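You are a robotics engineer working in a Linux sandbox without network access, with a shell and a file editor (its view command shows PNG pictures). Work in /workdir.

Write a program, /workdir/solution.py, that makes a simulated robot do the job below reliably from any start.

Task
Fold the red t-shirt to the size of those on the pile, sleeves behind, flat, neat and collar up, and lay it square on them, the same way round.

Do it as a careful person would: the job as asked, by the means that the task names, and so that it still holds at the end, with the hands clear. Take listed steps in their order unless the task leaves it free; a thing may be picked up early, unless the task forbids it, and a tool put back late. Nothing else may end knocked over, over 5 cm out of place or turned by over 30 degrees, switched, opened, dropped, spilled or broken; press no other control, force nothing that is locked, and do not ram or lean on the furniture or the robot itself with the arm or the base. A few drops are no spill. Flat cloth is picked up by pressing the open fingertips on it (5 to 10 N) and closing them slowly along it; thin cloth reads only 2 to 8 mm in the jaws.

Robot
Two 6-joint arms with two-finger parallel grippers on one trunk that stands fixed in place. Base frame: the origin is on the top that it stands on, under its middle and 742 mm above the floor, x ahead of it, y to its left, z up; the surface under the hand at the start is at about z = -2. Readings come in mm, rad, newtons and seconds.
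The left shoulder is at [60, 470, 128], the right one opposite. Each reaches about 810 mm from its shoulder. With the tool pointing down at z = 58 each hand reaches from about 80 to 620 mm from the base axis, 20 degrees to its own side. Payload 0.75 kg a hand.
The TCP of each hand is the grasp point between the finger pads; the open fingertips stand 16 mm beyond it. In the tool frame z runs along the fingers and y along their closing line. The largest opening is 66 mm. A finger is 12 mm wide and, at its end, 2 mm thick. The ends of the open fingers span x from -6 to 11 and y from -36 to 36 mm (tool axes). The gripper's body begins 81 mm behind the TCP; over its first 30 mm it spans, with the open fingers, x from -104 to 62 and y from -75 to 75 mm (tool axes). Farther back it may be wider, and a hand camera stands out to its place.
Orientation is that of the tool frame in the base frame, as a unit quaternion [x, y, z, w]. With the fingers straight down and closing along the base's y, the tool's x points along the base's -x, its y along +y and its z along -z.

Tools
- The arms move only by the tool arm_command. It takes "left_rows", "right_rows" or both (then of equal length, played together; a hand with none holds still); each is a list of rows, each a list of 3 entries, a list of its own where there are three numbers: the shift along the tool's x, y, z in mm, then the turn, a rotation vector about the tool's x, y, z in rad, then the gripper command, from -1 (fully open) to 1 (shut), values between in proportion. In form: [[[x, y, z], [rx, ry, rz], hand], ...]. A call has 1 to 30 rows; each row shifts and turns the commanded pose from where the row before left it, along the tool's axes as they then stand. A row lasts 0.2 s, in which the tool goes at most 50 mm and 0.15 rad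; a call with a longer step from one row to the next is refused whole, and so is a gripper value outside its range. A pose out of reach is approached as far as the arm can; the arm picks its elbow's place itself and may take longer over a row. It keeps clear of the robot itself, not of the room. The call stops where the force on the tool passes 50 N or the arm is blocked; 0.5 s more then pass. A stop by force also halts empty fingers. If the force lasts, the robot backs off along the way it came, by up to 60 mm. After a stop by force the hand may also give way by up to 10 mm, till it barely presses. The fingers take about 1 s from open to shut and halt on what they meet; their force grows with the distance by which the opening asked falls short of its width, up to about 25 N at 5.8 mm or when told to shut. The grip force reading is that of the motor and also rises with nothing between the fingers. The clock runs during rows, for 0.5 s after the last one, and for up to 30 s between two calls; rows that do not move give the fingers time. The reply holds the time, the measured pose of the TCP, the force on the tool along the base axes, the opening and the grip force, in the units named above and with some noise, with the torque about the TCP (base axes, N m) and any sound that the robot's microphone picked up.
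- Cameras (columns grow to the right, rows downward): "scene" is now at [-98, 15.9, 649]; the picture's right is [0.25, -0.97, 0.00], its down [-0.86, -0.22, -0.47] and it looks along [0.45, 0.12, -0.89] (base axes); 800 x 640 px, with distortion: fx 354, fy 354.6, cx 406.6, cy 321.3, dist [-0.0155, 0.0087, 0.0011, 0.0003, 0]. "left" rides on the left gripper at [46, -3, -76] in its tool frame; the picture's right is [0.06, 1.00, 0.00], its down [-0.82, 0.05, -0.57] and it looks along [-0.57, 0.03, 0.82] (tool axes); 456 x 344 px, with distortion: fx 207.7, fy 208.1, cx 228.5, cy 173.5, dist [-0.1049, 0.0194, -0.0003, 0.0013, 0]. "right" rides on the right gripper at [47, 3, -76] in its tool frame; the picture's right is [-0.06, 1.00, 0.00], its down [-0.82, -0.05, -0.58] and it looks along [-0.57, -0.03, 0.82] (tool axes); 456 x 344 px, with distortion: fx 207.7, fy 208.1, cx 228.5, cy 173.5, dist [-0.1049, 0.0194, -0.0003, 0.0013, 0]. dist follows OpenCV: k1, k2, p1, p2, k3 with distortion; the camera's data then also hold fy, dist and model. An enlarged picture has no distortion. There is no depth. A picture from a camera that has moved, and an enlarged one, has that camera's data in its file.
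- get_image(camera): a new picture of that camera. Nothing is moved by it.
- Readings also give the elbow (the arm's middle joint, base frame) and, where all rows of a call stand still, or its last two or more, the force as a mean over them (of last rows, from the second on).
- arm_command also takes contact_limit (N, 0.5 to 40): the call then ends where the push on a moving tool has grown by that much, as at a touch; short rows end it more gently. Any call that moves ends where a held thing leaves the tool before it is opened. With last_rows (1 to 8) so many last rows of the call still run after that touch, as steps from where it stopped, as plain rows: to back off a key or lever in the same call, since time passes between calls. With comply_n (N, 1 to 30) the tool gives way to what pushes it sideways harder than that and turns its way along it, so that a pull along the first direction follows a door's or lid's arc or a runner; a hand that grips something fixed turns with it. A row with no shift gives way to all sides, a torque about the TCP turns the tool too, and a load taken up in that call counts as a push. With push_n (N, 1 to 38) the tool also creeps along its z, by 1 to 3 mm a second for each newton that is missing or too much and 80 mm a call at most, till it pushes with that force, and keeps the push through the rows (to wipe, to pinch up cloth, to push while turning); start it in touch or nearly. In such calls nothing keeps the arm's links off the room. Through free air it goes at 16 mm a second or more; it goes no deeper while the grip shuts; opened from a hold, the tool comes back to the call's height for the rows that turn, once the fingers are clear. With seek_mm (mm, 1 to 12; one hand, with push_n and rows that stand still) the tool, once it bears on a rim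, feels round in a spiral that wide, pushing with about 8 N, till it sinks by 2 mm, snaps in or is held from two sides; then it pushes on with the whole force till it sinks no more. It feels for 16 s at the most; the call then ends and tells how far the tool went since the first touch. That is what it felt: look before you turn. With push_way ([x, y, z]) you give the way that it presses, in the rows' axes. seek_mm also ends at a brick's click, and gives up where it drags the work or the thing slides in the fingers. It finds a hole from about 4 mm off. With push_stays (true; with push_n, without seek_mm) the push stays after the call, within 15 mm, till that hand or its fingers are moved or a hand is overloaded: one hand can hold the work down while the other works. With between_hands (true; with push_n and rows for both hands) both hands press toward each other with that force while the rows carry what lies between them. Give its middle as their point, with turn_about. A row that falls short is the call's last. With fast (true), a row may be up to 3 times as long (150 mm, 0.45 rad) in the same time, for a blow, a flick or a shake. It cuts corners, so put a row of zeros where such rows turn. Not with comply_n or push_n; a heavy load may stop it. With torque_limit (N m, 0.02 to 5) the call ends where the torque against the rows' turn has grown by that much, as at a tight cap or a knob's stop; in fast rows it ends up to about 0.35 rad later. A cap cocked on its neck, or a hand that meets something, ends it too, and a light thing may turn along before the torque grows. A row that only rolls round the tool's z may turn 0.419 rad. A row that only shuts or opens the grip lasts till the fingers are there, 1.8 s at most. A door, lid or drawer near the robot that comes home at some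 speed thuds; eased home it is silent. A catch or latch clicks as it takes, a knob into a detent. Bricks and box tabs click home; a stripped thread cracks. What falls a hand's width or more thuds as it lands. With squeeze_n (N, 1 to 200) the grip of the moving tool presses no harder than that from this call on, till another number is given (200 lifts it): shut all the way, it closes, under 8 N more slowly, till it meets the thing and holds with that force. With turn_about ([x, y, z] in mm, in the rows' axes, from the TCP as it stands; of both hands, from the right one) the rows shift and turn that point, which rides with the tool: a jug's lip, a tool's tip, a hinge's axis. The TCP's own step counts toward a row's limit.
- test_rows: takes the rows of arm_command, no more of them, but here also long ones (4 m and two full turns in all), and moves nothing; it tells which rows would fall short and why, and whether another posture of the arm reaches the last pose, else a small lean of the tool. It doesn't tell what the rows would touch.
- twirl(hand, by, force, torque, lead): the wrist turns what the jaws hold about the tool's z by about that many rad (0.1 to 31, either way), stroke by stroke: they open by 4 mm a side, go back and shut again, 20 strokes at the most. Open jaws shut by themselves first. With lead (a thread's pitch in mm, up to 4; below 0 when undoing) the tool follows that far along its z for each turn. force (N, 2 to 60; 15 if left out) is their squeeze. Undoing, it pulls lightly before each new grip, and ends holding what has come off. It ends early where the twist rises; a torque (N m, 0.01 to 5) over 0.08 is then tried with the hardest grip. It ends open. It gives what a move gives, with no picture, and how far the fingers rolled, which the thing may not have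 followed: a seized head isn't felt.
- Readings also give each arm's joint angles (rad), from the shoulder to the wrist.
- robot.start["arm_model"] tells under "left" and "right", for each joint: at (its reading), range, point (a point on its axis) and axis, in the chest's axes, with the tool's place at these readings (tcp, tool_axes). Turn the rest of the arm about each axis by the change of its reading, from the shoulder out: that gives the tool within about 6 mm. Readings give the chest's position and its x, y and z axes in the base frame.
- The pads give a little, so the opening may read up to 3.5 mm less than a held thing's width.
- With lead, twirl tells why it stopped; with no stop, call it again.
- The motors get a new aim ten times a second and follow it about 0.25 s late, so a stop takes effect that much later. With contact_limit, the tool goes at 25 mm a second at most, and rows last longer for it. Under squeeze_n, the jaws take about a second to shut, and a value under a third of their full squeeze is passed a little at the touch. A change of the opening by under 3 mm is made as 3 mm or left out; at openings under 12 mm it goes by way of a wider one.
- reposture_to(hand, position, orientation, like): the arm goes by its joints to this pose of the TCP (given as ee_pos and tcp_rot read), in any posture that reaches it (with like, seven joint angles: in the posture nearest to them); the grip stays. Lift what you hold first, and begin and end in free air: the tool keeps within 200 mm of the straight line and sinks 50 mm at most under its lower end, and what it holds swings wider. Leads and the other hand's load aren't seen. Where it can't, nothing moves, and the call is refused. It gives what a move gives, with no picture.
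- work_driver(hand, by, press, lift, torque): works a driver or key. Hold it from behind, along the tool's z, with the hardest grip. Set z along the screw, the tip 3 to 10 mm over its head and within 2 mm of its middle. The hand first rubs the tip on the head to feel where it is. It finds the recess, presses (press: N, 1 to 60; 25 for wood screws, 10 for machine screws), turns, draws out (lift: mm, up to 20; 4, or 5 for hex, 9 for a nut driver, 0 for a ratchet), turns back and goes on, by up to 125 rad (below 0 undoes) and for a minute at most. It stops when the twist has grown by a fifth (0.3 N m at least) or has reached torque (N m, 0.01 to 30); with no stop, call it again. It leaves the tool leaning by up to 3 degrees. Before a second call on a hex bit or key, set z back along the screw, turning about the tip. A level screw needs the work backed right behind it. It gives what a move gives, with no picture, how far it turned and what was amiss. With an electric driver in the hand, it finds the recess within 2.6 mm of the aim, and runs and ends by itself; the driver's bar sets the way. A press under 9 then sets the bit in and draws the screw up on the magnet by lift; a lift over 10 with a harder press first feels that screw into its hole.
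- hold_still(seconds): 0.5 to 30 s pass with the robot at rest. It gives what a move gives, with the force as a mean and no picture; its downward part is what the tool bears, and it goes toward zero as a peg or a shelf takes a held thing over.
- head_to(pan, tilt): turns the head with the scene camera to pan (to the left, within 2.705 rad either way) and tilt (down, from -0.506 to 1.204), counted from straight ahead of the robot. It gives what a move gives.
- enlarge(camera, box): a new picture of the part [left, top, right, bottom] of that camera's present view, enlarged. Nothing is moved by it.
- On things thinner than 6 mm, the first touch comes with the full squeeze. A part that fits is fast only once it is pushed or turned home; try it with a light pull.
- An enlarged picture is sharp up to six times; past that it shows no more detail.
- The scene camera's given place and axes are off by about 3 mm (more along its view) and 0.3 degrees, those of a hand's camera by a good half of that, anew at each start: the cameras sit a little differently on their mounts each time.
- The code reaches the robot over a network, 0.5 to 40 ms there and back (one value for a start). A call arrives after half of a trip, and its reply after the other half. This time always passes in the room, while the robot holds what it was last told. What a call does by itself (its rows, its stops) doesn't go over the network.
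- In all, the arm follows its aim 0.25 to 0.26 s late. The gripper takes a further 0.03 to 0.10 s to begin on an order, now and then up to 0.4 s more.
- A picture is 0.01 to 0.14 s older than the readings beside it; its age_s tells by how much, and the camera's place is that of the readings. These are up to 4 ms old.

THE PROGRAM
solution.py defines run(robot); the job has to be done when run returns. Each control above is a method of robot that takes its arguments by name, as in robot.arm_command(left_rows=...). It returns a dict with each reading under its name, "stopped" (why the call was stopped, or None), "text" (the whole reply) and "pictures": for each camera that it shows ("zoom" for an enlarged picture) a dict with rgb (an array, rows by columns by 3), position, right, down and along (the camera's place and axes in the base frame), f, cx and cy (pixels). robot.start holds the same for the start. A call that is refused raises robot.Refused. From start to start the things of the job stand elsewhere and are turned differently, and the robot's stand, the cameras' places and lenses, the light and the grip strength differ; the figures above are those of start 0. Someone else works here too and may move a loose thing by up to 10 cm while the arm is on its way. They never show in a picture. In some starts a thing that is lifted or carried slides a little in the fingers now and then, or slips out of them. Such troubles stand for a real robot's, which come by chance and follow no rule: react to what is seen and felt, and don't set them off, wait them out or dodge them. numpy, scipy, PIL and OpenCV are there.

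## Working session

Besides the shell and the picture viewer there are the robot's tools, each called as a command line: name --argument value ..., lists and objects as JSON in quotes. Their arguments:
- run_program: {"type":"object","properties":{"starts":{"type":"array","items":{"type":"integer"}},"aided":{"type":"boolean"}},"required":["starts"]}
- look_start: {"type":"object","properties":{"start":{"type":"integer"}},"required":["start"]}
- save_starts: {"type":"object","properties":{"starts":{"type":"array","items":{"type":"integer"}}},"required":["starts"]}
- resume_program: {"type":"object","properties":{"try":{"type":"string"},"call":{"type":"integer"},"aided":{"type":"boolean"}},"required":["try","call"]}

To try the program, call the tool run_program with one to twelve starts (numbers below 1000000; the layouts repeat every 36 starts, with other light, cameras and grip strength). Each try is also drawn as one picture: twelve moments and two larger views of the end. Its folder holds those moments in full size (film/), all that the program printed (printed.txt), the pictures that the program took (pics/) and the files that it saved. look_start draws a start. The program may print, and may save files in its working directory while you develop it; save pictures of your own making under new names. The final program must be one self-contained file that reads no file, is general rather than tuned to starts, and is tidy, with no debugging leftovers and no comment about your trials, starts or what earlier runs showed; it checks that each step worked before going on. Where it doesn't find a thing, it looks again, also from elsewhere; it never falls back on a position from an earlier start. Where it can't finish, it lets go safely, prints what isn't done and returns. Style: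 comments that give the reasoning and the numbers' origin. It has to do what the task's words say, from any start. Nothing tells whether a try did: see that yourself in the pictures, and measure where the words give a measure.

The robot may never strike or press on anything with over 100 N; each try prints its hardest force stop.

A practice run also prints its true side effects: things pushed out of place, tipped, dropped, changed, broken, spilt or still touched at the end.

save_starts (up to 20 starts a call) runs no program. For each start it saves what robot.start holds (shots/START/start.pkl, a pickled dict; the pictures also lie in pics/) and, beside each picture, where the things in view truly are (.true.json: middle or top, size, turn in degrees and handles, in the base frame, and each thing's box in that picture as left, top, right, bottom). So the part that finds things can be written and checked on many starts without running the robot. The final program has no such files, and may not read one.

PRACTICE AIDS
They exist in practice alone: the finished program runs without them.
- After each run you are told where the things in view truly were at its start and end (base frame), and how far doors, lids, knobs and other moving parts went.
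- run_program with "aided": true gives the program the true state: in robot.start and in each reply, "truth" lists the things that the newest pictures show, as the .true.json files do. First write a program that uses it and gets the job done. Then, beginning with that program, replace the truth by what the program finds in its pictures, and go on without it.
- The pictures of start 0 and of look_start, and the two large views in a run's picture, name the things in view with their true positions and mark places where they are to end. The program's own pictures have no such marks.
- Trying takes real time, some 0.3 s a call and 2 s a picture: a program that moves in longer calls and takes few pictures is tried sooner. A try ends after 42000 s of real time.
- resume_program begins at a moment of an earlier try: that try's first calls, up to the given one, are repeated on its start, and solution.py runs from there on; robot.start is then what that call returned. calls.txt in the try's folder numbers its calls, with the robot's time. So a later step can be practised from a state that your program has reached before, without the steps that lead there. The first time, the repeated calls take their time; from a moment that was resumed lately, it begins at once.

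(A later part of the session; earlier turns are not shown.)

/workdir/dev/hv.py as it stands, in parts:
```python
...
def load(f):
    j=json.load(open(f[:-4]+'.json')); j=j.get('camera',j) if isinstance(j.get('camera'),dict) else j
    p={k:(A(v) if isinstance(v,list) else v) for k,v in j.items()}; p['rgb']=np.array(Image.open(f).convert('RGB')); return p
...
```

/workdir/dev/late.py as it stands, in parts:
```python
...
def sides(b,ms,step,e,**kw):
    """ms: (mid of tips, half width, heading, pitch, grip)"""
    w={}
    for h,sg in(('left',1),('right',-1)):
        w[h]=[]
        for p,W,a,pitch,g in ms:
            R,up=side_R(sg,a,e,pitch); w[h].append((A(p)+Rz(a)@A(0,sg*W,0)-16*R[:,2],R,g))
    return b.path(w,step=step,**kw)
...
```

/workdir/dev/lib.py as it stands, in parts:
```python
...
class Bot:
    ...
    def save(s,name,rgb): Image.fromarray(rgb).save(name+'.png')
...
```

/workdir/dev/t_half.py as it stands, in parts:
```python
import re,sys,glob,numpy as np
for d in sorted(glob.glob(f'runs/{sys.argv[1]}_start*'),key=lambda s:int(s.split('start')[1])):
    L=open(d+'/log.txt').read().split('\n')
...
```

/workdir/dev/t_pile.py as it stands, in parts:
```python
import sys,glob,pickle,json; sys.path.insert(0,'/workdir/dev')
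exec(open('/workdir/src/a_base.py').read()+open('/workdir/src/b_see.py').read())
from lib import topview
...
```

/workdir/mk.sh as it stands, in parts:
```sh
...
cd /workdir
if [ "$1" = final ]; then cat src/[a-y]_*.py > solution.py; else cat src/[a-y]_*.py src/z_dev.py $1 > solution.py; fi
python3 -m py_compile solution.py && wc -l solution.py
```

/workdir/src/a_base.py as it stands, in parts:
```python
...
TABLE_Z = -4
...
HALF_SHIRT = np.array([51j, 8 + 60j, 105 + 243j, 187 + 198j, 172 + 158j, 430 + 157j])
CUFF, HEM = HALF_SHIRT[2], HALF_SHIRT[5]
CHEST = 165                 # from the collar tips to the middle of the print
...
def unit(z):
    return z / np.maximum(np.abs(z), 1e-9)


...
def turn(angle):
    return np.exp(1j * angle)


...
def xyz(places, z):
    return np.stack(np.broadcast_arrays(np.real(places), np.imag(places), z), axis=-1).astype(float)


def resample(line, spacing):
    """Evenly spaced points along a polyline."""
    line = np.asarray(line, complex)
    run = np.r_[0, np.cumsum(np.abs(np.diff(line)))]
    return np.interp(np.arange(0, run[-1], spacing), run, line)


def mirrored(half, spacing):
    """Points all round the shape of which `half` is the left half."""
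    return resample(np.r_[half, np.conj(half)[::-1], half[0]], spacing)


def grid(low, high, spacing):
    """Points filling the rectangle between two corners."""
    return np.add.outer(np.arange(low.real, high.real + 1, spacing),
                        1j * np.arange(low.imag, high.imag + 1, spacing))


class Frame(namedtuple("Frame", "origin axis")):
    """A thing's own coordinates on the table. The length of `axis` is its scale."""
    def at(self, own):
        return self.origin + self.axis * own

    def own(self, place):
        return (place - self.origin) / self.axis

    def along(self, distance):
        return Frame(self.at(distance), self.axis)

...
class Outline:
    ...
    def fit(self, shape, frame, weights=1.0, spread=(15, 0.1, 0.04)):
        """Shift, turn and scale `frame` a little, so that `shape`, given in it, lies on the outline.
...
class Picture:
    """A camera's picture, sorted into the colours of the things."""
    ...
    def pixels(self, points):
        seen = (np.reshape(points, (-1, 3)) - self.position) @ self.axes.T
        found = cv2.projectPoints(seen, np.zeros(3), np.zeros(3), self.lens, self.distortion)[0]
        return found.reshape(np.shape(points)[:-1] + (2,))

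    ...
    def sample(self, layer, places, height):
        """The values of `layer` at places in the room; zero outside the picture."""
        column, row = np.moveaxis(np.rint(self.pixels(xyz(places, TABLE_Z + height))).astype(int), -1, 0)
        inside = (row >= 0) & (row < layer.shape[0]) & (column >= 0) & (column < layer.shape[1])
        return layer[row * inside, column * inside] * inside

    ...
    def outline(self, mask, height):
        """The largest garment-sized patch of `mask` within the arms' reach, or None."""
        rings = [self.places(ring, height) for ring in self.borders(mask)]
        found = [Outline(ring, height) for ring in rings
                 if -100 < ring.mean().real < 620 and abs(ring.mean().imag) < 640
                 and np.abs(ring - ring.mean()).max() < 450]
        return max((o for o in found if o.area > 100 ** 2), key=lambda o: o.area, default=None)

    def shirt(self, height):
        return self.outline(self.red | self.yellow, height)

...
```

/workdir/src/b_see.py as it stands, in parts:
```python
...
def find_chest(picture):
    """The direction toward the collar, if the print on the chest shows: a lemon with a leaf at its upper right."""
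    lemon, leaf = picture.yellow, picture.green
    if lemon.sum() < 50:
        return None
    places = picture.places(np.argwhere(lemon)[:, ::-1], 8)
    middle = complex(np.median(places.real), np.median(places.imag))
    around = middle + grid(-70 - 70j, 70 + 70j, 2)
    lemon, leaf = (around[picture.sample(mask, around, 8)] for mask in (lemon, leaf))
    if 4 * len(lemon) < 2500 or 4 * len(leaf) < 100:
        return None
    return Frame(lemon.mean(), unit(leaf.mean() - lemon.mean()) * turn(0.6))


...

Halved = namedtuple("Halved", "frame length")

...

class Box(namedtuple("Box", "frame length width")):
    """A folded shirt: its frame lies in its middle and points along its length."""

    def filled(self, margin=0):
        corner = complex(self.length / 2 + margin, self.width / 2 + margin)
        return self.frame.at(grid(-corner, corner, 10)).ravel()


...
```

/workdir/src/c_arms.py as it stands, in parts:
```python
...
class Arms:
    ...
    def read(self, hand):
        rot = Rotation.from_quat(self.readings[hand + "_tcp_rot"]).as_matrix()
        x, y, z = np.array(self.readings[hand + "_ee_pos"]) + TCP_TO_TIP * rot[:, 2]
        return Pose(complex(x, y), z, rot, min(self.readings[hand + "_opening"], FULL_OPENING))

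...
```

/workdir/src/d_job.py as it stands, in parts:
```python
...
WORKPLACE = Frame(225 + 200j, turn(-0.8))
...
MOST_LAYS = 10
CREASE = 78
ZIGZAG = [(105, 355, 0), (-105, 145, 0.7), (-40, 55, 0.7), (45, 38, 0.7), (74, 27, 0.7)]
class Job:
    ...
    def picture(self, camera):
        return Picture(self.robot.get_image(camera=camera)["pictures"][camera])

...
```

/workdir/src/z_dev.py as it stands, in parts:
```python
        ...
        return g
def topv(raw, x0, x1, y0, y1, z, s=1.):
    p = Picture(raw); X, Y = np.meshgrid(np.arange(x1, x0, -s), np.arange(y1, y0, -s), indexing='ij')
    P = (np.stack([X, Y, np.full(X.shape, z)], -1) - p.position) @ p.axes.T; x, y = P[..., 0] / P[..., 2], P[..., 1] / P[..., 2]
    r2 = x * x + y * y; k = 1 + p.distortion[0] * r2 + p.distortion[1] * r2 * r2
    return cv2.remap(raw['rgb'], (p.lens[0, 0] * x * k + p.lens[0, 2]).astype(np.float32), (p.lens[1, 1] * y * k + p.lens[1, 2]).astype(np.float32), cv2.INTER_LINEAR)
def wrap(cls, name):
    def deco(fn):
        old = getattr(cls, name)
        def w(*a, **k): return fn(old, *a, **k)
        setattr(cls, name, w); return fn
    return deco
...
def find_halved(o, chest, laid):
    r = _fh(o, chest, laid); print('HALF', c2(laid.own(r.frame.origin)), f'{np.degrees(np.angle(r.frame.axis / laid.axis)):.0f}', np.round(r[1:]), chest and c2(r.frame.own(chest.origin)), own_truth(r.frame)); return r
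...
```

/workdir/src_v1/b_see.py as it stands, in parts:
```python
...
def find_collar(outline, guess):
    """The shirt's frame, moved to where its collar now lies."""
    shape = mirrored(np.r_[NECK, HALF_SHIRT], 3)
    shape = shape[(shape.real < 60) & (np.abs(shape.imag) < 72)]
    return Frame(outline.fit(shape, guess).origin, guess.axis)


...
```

View /workdir/v/m.png

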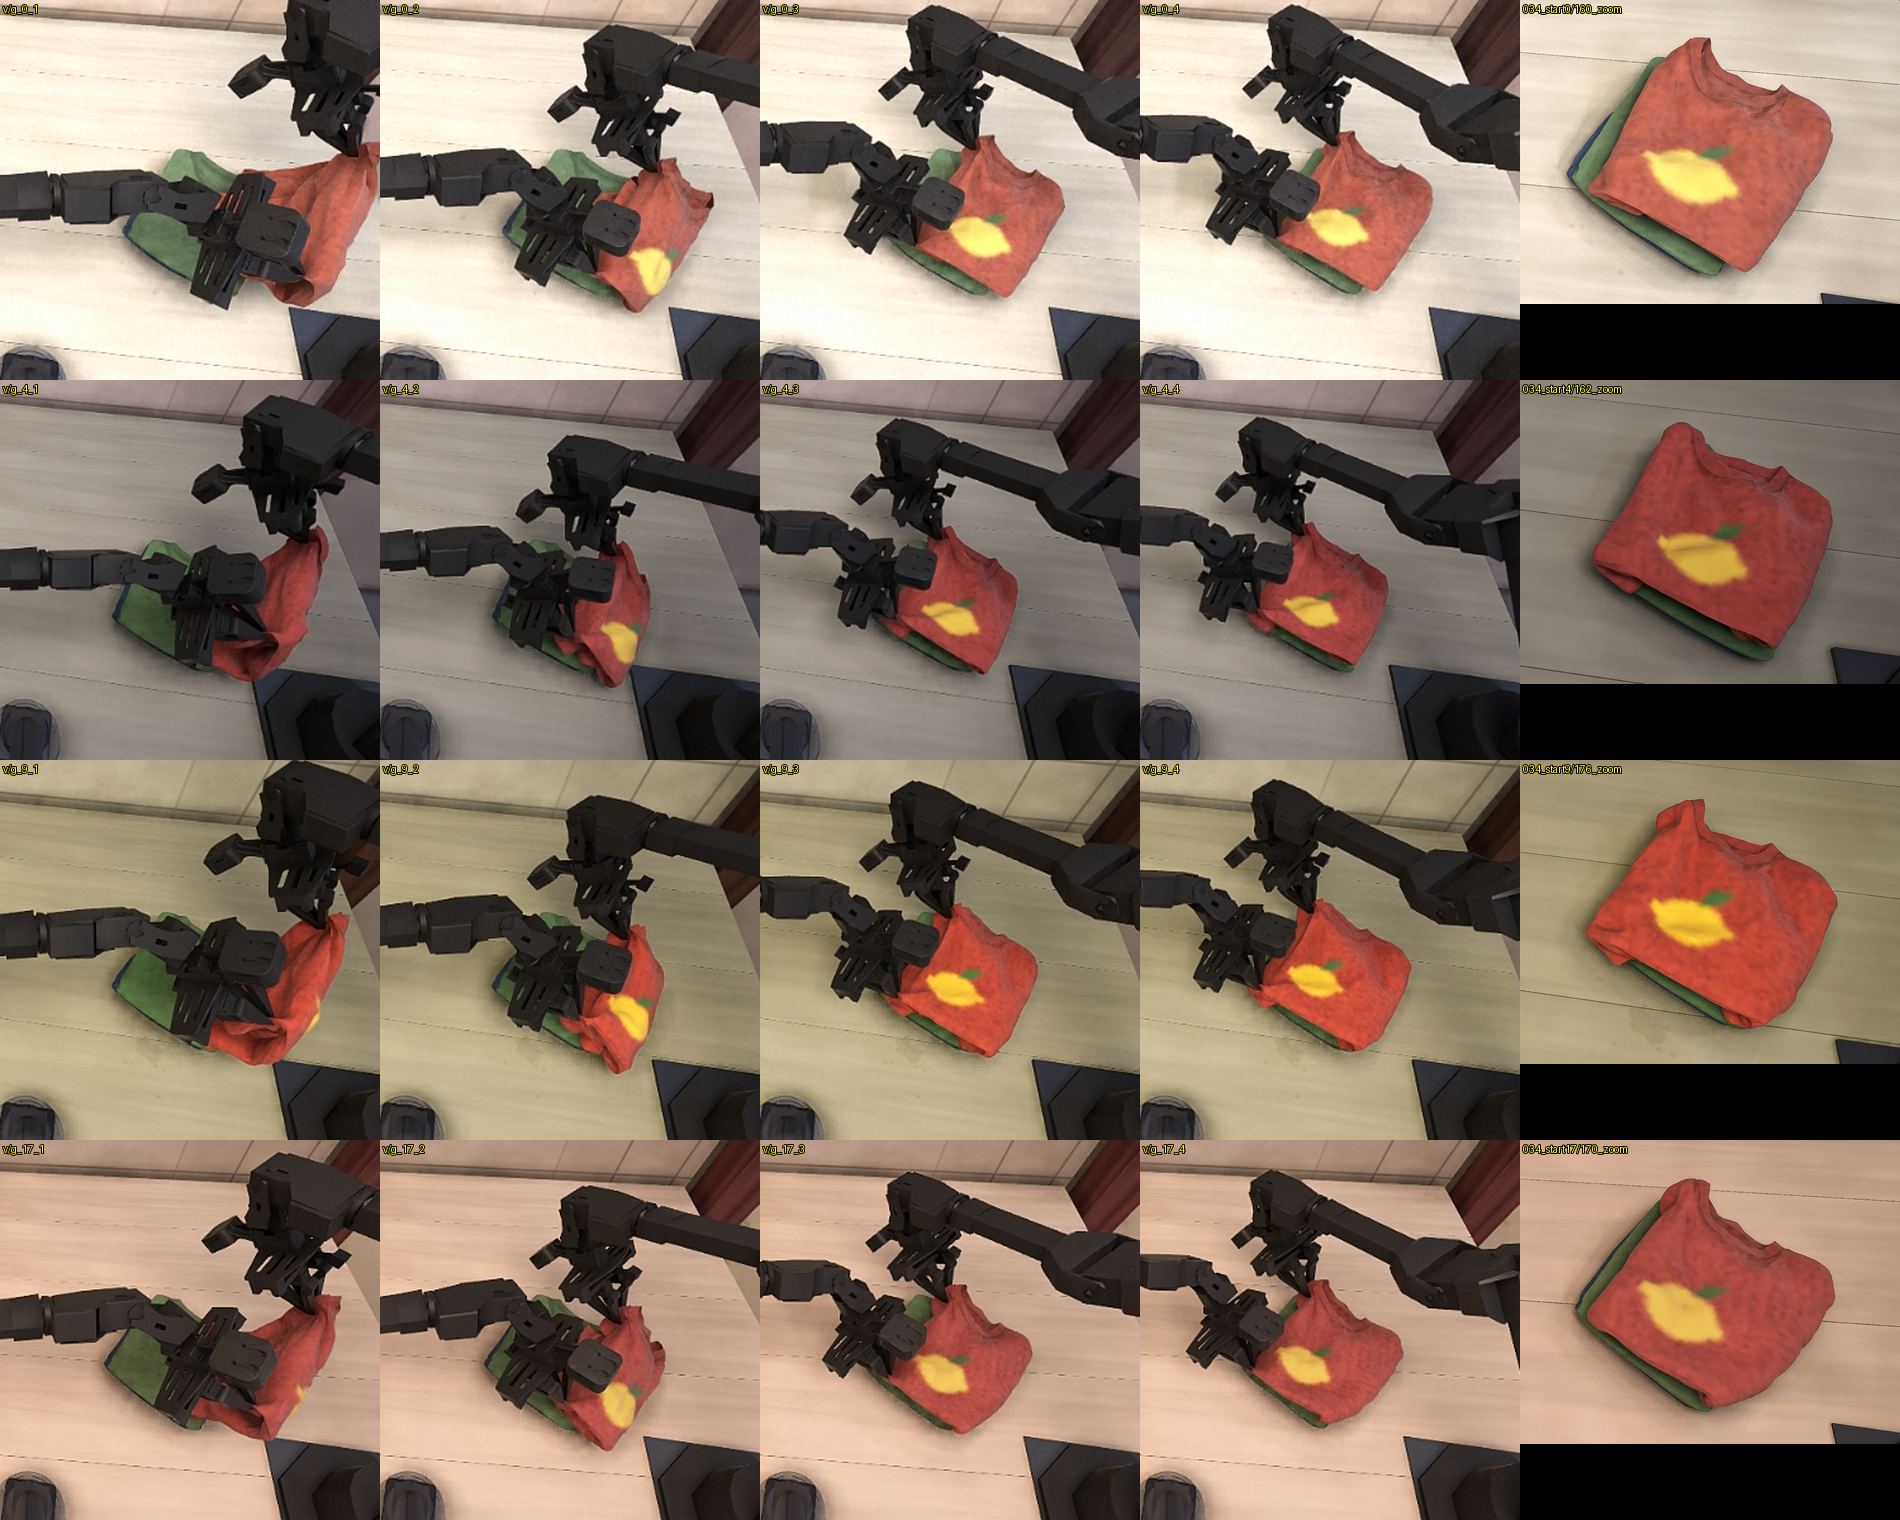

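```bash
cd /workdir && ls runs/034_start0/film; cat runs/034_start0/printed.txt | head; python3 -c "
from PIL import Image
print(Image.open('runs/034_start0/film.png').size)"; grep -B8 -A3 "Starting over" runs/034_start6/log.txt | cut -c1-200
```

```text
00_0s.png
01_12s.png
02_30s.png
03_42s.png
04_59s.png
05_69s.png
06_86s.png
07_106s.png
08_131s.png
09_147s.png
10_159s.png
11_165s.png
(1280, 1000)
#67 [871 88.4] _/pinch n1 | r [545 -44  -5] F[-6 -2  8] o0.0  
#68 [899 89.9] _/pinch n2 | r [528 -39   5] F[ 9  8 -3] o40.1  
#69 [925 91.2] _/pinch n1 | r [549 -49  21] F[-8 -7 -2] o48.1  
#70 [981 93.5] pinch/touch_down n8 | r [551 -46  -5] F[0 0 2] o47.9 stopped in row 8 (right hand): touch 
#71 [1001 94.3] _/pinch n1 | r [551 -46  -5] F[4 3 7] o47.9  
  sight right h12 False floor -11
#73 [1048 96.7] _/pinch n1 | r [543 -42  -5] F[-3 -1 14] o0.0  
#74 [1075 98.3] _/pinch n2 | r [542 -49   7] F[-4 -2 -3] o47.7  
Starting over: the fingers did not get hold of the cloth
#75 [1113 100.4] let_go/release n5 | r [529 -74  81] F[ 9  7 -1] o25.6  
#76 [1176 103.8] let_go/park n14 | r [ 253 -469  236] F[3 0 3] o25.6  
#77 [1196 104.7] spread/let_go n2 | l [525 234  27] F[ 0 -1 -3] o2.7  
```

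View /workdir/runs/034_start0/film.png

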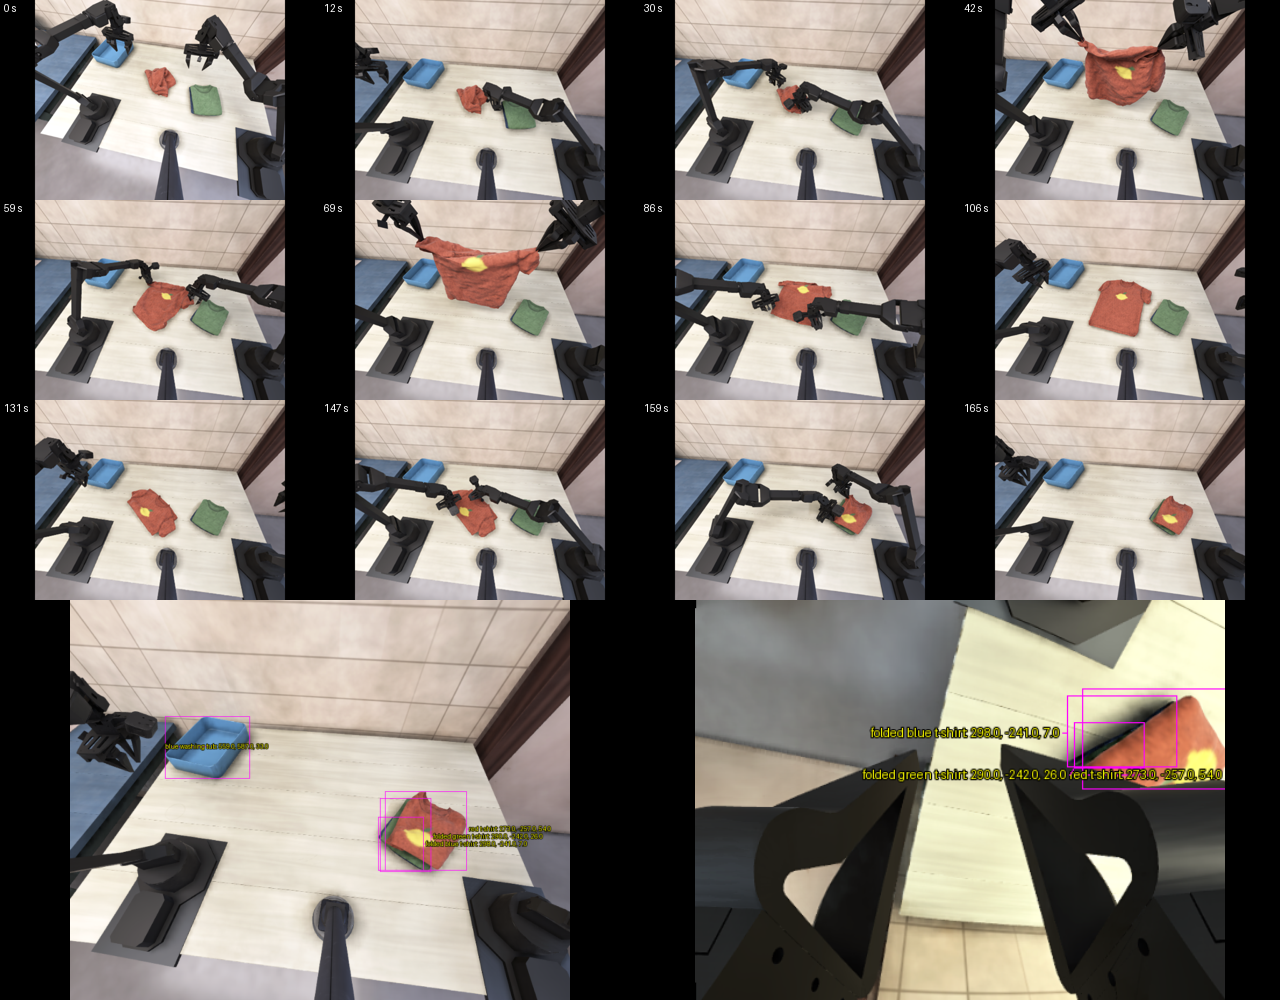

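```bash
cd /workdir && cut -c1-260 runs/034_start1/log.txt | head -40; cat dev/mock.py; cat dev/t_push.py
```

```text
#2 [3 3.2] experiment/park n8 | l [249 600 226] F[4 3 3] o66.0 | r [ 254 -601  229] F[ 4 -3  2] o66.0  
PILE (169,-260) -19 211x177 [('green', [168.0, -260.0, 24.0]), ('blue ', [176.0, -256.0, 4.0])]
LOOK t01 call 7 area 37 {'centre': [306, 163, 20], 'top_z': 67, 'own_corners': [[304, 181, -5], [267, 126, -5], [244, 90, -1], [343, 254, -5]], 'lies_open': 0.24, 'neck': [203, 112, -5]}
PUSH (29,-249)->(169,-248) f -19> -23 l0.55
#8 [14 9.2] shove/approach n19 | r [  25 -249   21] F[0 0 2] o66.0  
#9 [18 11.0] shove/touch_down n9 | r [  27 -250    1] F[ 2 -1  0] o66.0 stopped in row 6 (right hand): touch 
#10 [32 14.0] _/shove n12 | r [ 143 -238    7] F[ 0 -4  1] o66.0  
#11 [35 15.3] _/shove n4 | r [  70 -208  129] F[ 1  0 -3] o66.0  
#12 [38 18.4] shove/park n13 | r [ 251 -597  224] F[-1  0 -4] o66.0  
PILE (260,-264) -28 204x179 [('green', [259.0, -265.0, 24.0]), ('blue ', [266.0, -261.0, 4.0])]
LOOK t02 call 16 area 37 {'centre': [306, 163, 20], 'top_z': 67, 'own_corners': [[304, 181, -5], [267, 126, -5], [244, 90, -1], [343, 254, -5]], 'lies_open': 0.24, 'neck': [203, 112, -5]}
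PUSH (182,-357)->(209,-289) f  62>  56 l0.45
#17 [48 24.2] shove/approach n23 | r [ 180 -379   67] F[-2 -2  3] o66.0  ["right hand out of reach, : row 23 (row 23: the arm would meet the robot's body; short by 44.0 mm and 0.0 rad)"]
Traceback (most recent call last):
  File "solution.py", line 1207, in run
    try: (globals().get('experiment') or _run)(Spy(robot))
         ~~~~~~~~~~~~~~~~~~~~~~~~~~~~~~~~~~~~~^^^^^^^^^^^^
  File "solution.py", line 1212, in experiment
    print('FETCH', job.fetch_pile())
                   ~~~~~~~~~~~~~~^^
  File "solution.py", line 1040, in fetch_pile
    self.shove(poses)
    ~~~~~~~~~~^^^^^^^
  File "solution.py", line 1146, in w
    def w(*a, **k): return fn(old, *a, **k)
                           ~~^^^^^^^^^^^^^^
  File "solution.py", line 1220, in _
    print(f'PUSH {c2(p[0].place)}->{c2(p[-2].place)} f{np.degrees(np.angle(p[0].facing)):4.0f}>{np.degrees(np.angle(p[-1].facing)):4.0f} l{p[0].lean:.2f}'); return old(s, p)
                                                                                                                                                                    ~~~^^^^^^
  File "solution.py", line 1046, in shove
    arms.approach({"right": poses[0].moved(up=25)}, 130)
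    ~~~~~~~~~~~~~^^^^^^^^^^^^^^^^^^^^^^^^^^^^^^^^^^^^^^^
  File "solution.py", line 578, in approach
    self.move({hand: self.swing(hand, withdrawn(hand, goal, distance)) + [goal] for hand, goal in poses.items()})
    ~~~~~~~~~^^^^^^^^^^^^^^^^^^^^^^^^^^^^^^^^^^^^^^^^^^^^^^^^^^^^^^^^^^^^^^^^^^^^^^^^^^^^^^^^^^^^^^^^^^^^^^^^^^^^
  File "solution.py", line 534, in move
    touched = self.play({hand: track[first:first + 31] for hand, track in tracks.items()}, options)
  File "solution.py", line 550, in play
    raise Failed(stopped or short[0])
<run_path>.Failed: right hand out of reach, approached as far as the arm can: row 23 (row 23: the arm would meet the robot's body; short by 44
"""kinematic mock: python3 dev/mock.py START..  (runs solution.py in /tmp/mock/000_startN)"""
import sys,os,json,glob,pickle,numpy as np,cv2
sys.path.insert(0,'/workdir/dev')
from scipy.spatial.transform import Rotation as Rot
import lib
class Mock:
    class Refused(Exception): pass
    def __init__(s,n,G):
        s.G=G; s.start=pickle.load(open(f'/workdir/shots/{n%36}/start.pkl','rb')); s.t=0; s.tw={}
        s.p={h:np.array(s.start[h+'_ee_pos'],float) for h in lib.SH}; s.R={h:Rot.from_quat(s.start[h+'_tcp_rot']).as_matrix() for h in lib.SH}; s.g={h:-1 for h in lib.SH}
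        pic=G['Picture'](s.start['pictures']['scene']); s.pile=G['find_pile'](pic); s.tub=G['find_tub'](pic); s.m=s.ras(pic.shirt(5).points); s.head=(0,1); s.k=0; s.src={}; s.top=0; s.onpile=False; s.lem=None; s.touching=None
    def px(s,z): z=np.asarray(z); return np.round(np.c_[(z.imag+900)/2,(z.real+300)/2]).astype(np.int32)
    def ras(s,z): return cv2.fillPoly(np.zeros((600,900),np.uint8),[s.px(z)],1)
    def tip(s,h): return s.p[h]+16*s.R[h][:,2]
    def meas(s,h): return s.p[h]+[0,0,max(0,-2-s.tip(h)[2])]
    def rep(s,stopped=None,**k):
        r=dict(stopped=stopped,text='',time=s.t,pictures={})
        for h in lib.SH: r.update({h+'_ee_pos':s.meas(h),h+'_tcp_rot':Rot.from_matrix(s.R[h]).as_quat(),h+'_contact_force':[0,0,0],h+'_opening':round(max(2.,33*(1-s.g[h])),1),h+'_grip_force':0})
        r.update(k); return r
    def hold_still(s,seconds): s.t+=seconds; return s.rep()
    def head_to(s,pan,tilt): s.head=(pan,tilt); s.t+=1; return s.rep()
    def warp(s,f):
        Z=np.add.outer(np.arange(600)*2-300,1j*(np.arange(900)*2-900)); q=f(Z); return cv2.remap(s.m,((q.imag+900)/2).astype(np.float32),((q.real+300)/2).astype(np.float32),0),Z
    def released(s,hs):
        G=s.G; P={h:complex(*s.tip(h)[:2]) for h in hs}; mid=np.mean(list(P.values()))
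        if s.top>440 and len(hs)==2:
            ax=-1j*G['unit'](P['left']-P['right']); s.k+=1
            if mid.real>300: sh=G['mirrored'](np.array([10+230j,-40+230j,-80+157j,-300+157j]),5); s.lem=None
            else: sh=420-G['mirrored'](np.r_[9,G['HALF_SHIRT']],3); s.lem=(mid+255*ax,ax)
            s.m=s.ras(mid+ax*sh)
        elif s.top>330 and len(hs)==2:
            ax=G['unit'](P['left']-P['right']); ax*=np.sign(ax.real); sd=np.sign(G['dot'](mid-s.high,1j*ax))
            s.m=s.ras(mid+ax*(np.array([-108+90j,108+90j,108-90j,-108-90j])-85j*sd)); s.onpile=abs(mid-s.pile.frame.origin)<120; s.lem=(mid+ax*(-55-85j*sd),ax)
        elif s.top>240 and len(hs)==2:
            ax=-1j*G['unit'](P['left']-P['right']); s.m=s.ras(mid+ax*G['mirrored'](np.array([-8+157j,40+157j,30+198j,110+243j,165+157j,200+157j,200+80j,218+51j]),4)); s.lem=(mid+50*ax,ax)
        s.top=0
    def arm_command(s,contact_limit=None,**k):
        hs=[h for h in lib.SH if h+'_rows' in k]; N=len(k[hs[0]+'_rows']); assert 1<=N<=30 and all(len(k[h+'_rows'])==N for h in hs); s.t+=.5
        for i in range(N):
            s.t+=.2; rel=[]; stop=None
            for h in hs:
                d,rv,g=k[h+'_rows'][i]; f=3 if k.get('fast') else 1; assert np.linalg.norm(d)<=50*f and np.linalg.norm(rv)<=.15*f and -1<=g<=1,(d,rv,g)
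                old=s.tip(h); s.p[h]=s.p[h]+s.R[h]@d; s.R[h]=s.R[h]@Rot.from_rotvec(rv).as_matrix(); t=s.tip(h)
                if g==1 and s.g[h]<1: s.src[h]=complex(*t[:2]); s.t+=1
                if g<1 and s.g[h]==1: rel.append(h); s.t+=.5
                if g==1: s.top=max(s.top,t[2])
                if g==1 and t[2]>150: s.high=np.mean([complex(*s.tip(q)[:2]) for q in lib.SH])
                s.g[h]=g; q=lib.ik(h,s.p[h],s.R[h])
                qq=s.G['joints'](h,s.G['Pose'](complex(*t[:2]),t[2],s.R[h],0))
                if abs(qq[3]-s.tw.get(h,0))>2 and abs(qq[4])>.05: print('MOCK flip',h,t.round(),qq.round(2))
                s.tw[h]=qq[3]
                if not s.G['has_room'](h,s.G['Pose'](complex(*t[:2]),t[2],s.R[h],0)): print('MOCK no room',h,t.round())
                if q is None or qq[4]>2.2 or abs(qq[5])>3.05 or qq[1]>1.42: print('MOCK unreachable',h,t.round(),q)
                o=s.pile.frame.own(complex(*t[:2]))
                if t[2]<12 and abs(o.real)<s.pile.length/2-11.5 and abs(o.imag)<s.pile.width/2-11.5:
                    hf=s.G['Frame'](complex(*t[:2]),s.G['Pose'](0,0,s.R[h],0).facing)
                    if s.touching:
                        f0=s.touching; F=s.pile.frame; s.pile=s.pile._replace(frame=s.G['Frame'](hf.at(f0.own(F.origin)),F.axis*hf.axis/f0.axis))
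                        if s.onpile: s.m=s.warp(lambda Z:f0.at(hf.own(Z)))[0]; s.lem=(hf.at(f0.own(s.lem[0])),s.lem[1]*hf.axis/f0.axis)
                    s.touching=hf
                elif h=='right': s.touching=None
                if contact_limit and t[2]<-4 and not stop: stop=f"stopped in row {i+1} ({h} hand): the force on the tool changed by as much as was asked; x"
            B=[s.tip(h)+s.G['BODY']@s.R[h].T for h in lib.SH]; gap=np.linalg.norm(B[0][:,None]-B[1],axis=2).min()
            if gap<75: print('MOCK hands near',gap.round())
            if rel: s.released(rel)
            if stop:
                for h in hs: s.p[h]=s.meas(h)
                return s.rep(stop)
        return s.rep()
    def cam(s,c):
        if c=='scene':
            p,t=s.head; al=np.array([np.cos(p)*np.cos(t),np.sin(p)*np.cos(t),-np.sin(t)]); r=np.array([np.sin(p),-np.cos(p),0])
            return dict(position=np.array([-98.,10,649]),right=r,down=np.cross(al,r),along=al,f=354.,cx=400.,cy=320.),(800,640)
        R=s.R[c]; return dict(position=s.meas(c)+R@[46,0,-76],right=R@[0,1,0],down=R@[-.82,0,-.572],along=R@[-.572,0,.82],f=208.,cx=228.,cy=172.),(456,344)
    def render(s,c,size):
        u,v=np.meshgrid(np.arange(size[0]),np.arange(size[1])); d=((u-c['cx'])/c['f'])[...,None]*c['right']+((v-c['cy'])/c['f'])[...,None]*c['down']+c['along']
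        im=np.zeros(d.shape,np.uint8)+np.uint8([200,195,180]); F=s.pile.frame; k=complex(s.pile.length,s.pile.width)/2
        tub=cv2.fillConvexPoly(np.zeros((600,900),np.uint8),cv2.convexHull(s.px(s.tub)),1); tub=cv2.erode(tub,np.ones((21,21)))
        for m,z,col in((tub,-4,(80,140,200)),(tub,66,(80,140,200)),(s.ras(F.at(np.array([k,k.conjugate(),-k,-k.conjugate()]))),22,(90,140,85)),(s.ras(F.at(np.array([50+40j,62+40j,62-40j,50-40j]))),32,(60,100,55)),(s.m,52 if s.onpile else 0,(190,70,50)))+(tuple((s.ras(s.lem[0]+s.lem[1]*(o+r*np.exp(1j*np.linspace(0,6.2,30)))),56 if s.onpile else 4,col) for o,r,col in((0,38,(220,190,40)),(48*np.exp(-.6j),10,(70,120,50)))) if s.lem else ()):
            P=c['position']+d*((z-c['position'][2])/np.minimum(d[...,2:],-1e-3)); im[cv2.remap(m,((P[...,1]+900)/2).astype(np.float32),((P[...,0]+300)/2).astype(np.float32),0)>0]=col
        return dict(c,rgb=im)
    def get_image(s,camera): return s.rep(pictures={camera:s.render(*s.cam(camera))})
    def enlarge(s,camera,box):
        c,size=s.cam(camera); z=min(size[0]/(box[2]-box[0]),size[1]/(box[3]-box[1]))
        c.update(f=c['f']*z,cx=(c['cx']-(box[0]+box[2])/2)*z+400,cy=(c['cy']-(box[1]+box[3])/2)*z+320); return s.rep(pictures={'zoom':s.render(c,(800,640))})
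out=sys.stdout
for n in map(int,sys.argv[1:]):
    d=f'/tmp/mock/000_start{n}'; os.system(f'rm -rf {d}; mkdir -p {d}'); os.chdir(d); G={}; exec(compile(open('/workdir/solution.py').read(),'solution.py','exec'),G)
    m=Mock(n,G); G['run'](m); sys.stdout.flush(); sys.stdout=out; print(n,'sim time',round(m.t),flush=True)
    os.system("test -f log.txt && grep -v -E '^(#|LOOK|PINCH|PILE|TOP|  sight|  slack)' log.txt | uniq | head -30")
import pickle,glob,numpy as np,sys,time
exec(''.join(open(f).read() for f in sorted(glob.glob('/workdir/src/[a-y]_*.py'))).replace("            return poses\n    return None\n\n\n# ---","            return poses+[1+(i!=k)]\n    return None\n\n\n# ---"))
L=pickle.load(open('/workdir/dev/lay.pkl','rb'))
def d(p): return 'NONE' if p is None else f'{p[-1]} ({p[0].place.real:4.0f},{p[0].place.imag:4.0f})->({p[-3].place.real:4.0f},{p[-3].place.imag:4.0f}) f{np.degrees(np.angle(p[0].facing)):4.0f}>{np.degrees(np.angle(p[-2].facing)):4.0f} l{p[0].lean:.2f}'
for n,o,a,l,w,t,h in sorted(L,key=lambda r:np.angle(r[2])):
    b=Box(Frame(o,a),l,w); ob=cKDTree(xy(np.r_[Outline(h,5).filled(),ROBOT_FEET])); feet=cKDTree(xy(ROBOT_FEET)); t0=time.time()
    p=plan_slide(b,BERTH,12,ob); q=plan_slide(b._replace(frame=BERTH),b.frame,15,feet)
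    print(f'{n:2d} ({o.real:.0f},{o.imag:.0f}) {np.degrees(np.angle(a)):3.0f}', d(p), '' if p else d(plan_slide(b,BERTH,12,feet)), '| back', d(q), f'{time.time()-t0:.1f}s')
```

```bash
cd /workdir && cat > dev/t_prof.py <<'E'
import pickle,glob,numpy as np,sys,re
exec(''.join(open(f).read() for f in sorted(glob.glob('/workdir/src/[a-y]_*.py'))))
exec('def topv'+open('src/z_dev.py').read().split('def topv')[1].split('def wrap')[0])
from PIL import Image
ims=[]
for d in sorted(glob.glob(f'runs/{sys.argv[1]}_start*'),key=lambda s:int(s.split('start')[1])):
    L=open(d+'/log.txt').read().split('\n')
    for i,l in enumerate(L):
        if not l.startswith('HALF'): continue
        n=[x for x in L[:i] if x.startswith('LOOK')][-1].split()[1]
        raw,t,_=pickle.load(open(f'{d}/{n}.pkl','rb')); p=Picture(raw); o=p.shirt(6); ch=find_chest(p); h=find_halved(o,ch,WORKPLACE); F=h.frame
        c=F.own(ch.origin); Z=F.at(c.real+np.add.outer(np.arange(220,-90,-1.),1j*np.arange(250,-250,-1.)))
        px=p.pixels(xyz(Z,TABLE_Z+6)).astype(np.float32); im=cv2.remap(raw['rgb'],px[...,0],px[...,1],1); im=(255*(im/np.percentile(im,95)).clip(0,1)).astype(np.uint8)
        P=lambda z:(int(250-z.imag),int(220-z.real+c.real))
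        for q in c.real+170-mirrored(np.r_[9,HALF_SHIRT[:5]],6): cv2.circle(im,P(q),1,(0,0,255),-1)
        for k,q in enumerate(h[1:]):
            if isinstance(q,complex): cv2.circle(im,P(q),4,[(0,255,0),(0,255,255),(255,0,255)][k%3],-1)
        if t:
            for q in t['own_corners'][:2]: cv2.circle(im,P(F.own(complex(*q[:2]))),3,(0,0,0),-1)
        cv2.putText(im,f"{d.split('start')[1]} lemon {c.real:.0f},{c.imag:.0f} ang {np.degrees(np.angle(ch.axis/F.axis)):.0f}",(5,15),0,.5,(0,0,255)); ims.append(im)
while len(ims)%4: ims.append(0*ims[0])
Image.fromarray(np.vstack([np.hstack(ims[i:i+4]) for i in range(0,len(ims),4)])).save('v/m.png')
E
python3 dev/t_prof.py 034
```

```text
(no output)
```

View /workdir/v/m.png

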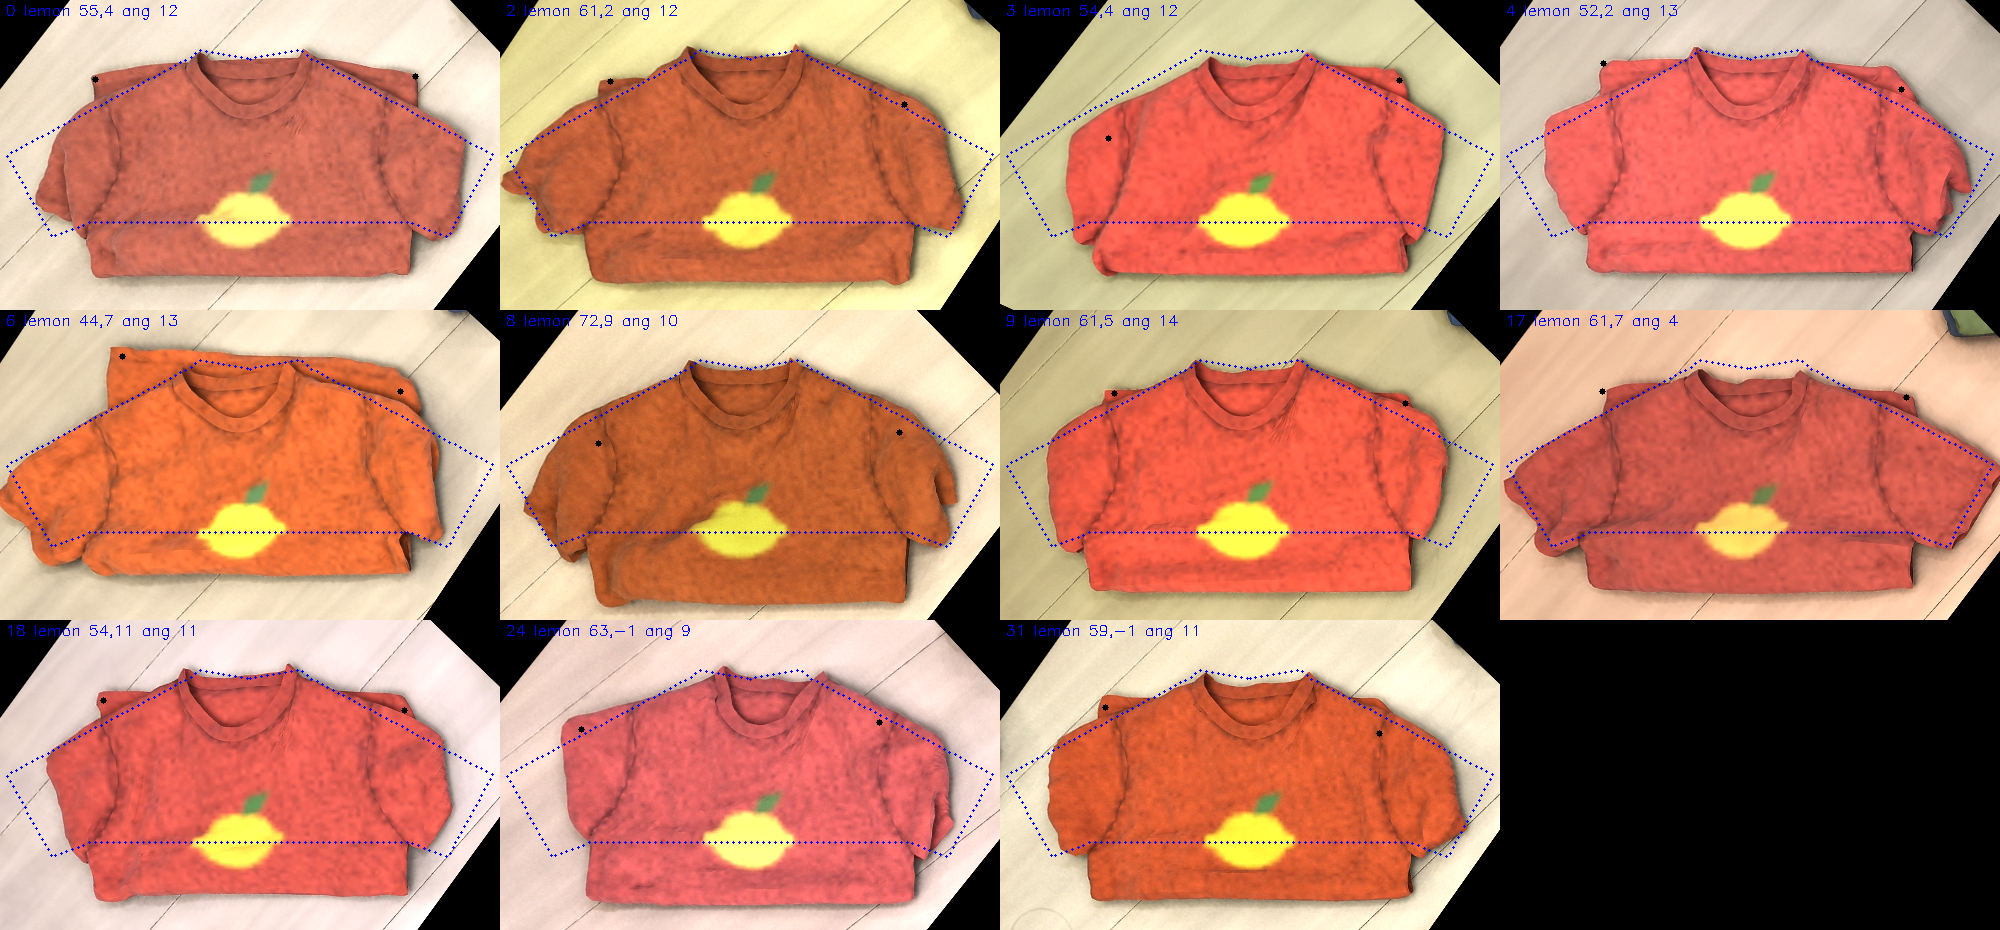

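```bash
cd /workdir && python3 - <<'E'
import re
p='src/b_see.py'; s=open(p).read()
old=s[s.index('Halved = namedtuple'):s.index('class Box(')]
new='''def find_collar(picture, expected, height, reach=36):
    """The frame between the collar's tips, within `reach` of `expected`, and how clearly it shows:
    by what part the shadow under the front of the neckline is darker than the cloth to both sides."""
    across = np.linspace(-0.92, 0.92, 31)
    neckline = resample(52 * (np.abs(across) ** 2.3 - 1 + 1j * across), 3)
    normals = 1j * unit(np.gradient(neckline))
    shifts = grid(-reach * (1 + 1j), reach * (1 + 1j), 2).ravel()
    inside, shadow, band = (picture.sample(picture.light, expected.at(shifts[:, None] + neckline + off * normals), height)
                            for off in (7, 0, -6))
    clarity = np.clip(1 - 2 * shadow / (inside + band + 1e-6), -0.2, 0.2).mean(axis=1) * (shadow.min(axis=1) > 0)
    return expected.along(shifts[clarity.argmax()]), clarity.max()


# The halved shirt: its frame lies in the middle of the fold. The rest are places in that frame: between
# the collar's tips, and where the line of the left side fold meets the shoulder's edge and the hem.
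Halved = namedtuple("Halved", "frame collar shoulder hem")


def find_halved(outline, picture, laid):
    chest = find_chest(picture)
    if chest is None:
        return None
    corner = 1j * HEM.imag
    fold = outline.fit(resample([corner + 25, corner, -corner, -corner + 25], 6), laid.along(-15), spread=(30, 0.2, 0.03))
    fold = Frame(fold.origin, fold.ahead)
    collar = fold.own(find_collar(picture, fold.along(fold.own(chest.origin) + CHEST), 8)[0].origin)
    own = fold.own(outline.points)

    def shoulder(across):
        return collar + complex(-np.interp(across, HALF_SHIRT[:3].imag, HALF_SHIRT[:3].real), across)

    def rim(across):
        return own.real[np.abs(own.imag - collar.imag - across) < 3].max()

    # The shoulder slopes away, so farther out the hem shows from under it, unless it falls far short.
    showing = [rim(across) for across in range(CREASE, 145, 5) if rim(across) > shoulder(across).real + 9]
    edge = complex(rim(CREASE), collar.imag + CREASE)
    hem = complex(min(showing[0], edge.real), edge.imag) if showing else None
    return Halved(fold, collar, min(edge, shoulder(CREASE) + 3, key=np.real), hem)


'''
s=s.replace(old,new).replace('* turn(0.6))','* turn(0.41))')
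open(p,'w').write(s)
E
sed -i 's/^CREASE = 78/CREASE = 88/' src/d_job.py; sed -i 's/find_halved(o,ch,WORKPLACE)/find_halved(o,p,WORKPLACE)/; s/c.real+170-mirrored/h.collar-mirrored/; s/ ang {np.degrees(np.angle(ch.axis\/F.axis)):.0f}/ clar {find_collar(p,F.along(h.collar),8)[1]:.3f} {find_collar(p,F.along(110+80j),8)[1]:.3f} col {h.collar-c:.0f}/' dev/t_prof.py; python3 dev/t_prof.py 034
```

```text
(no output)
```

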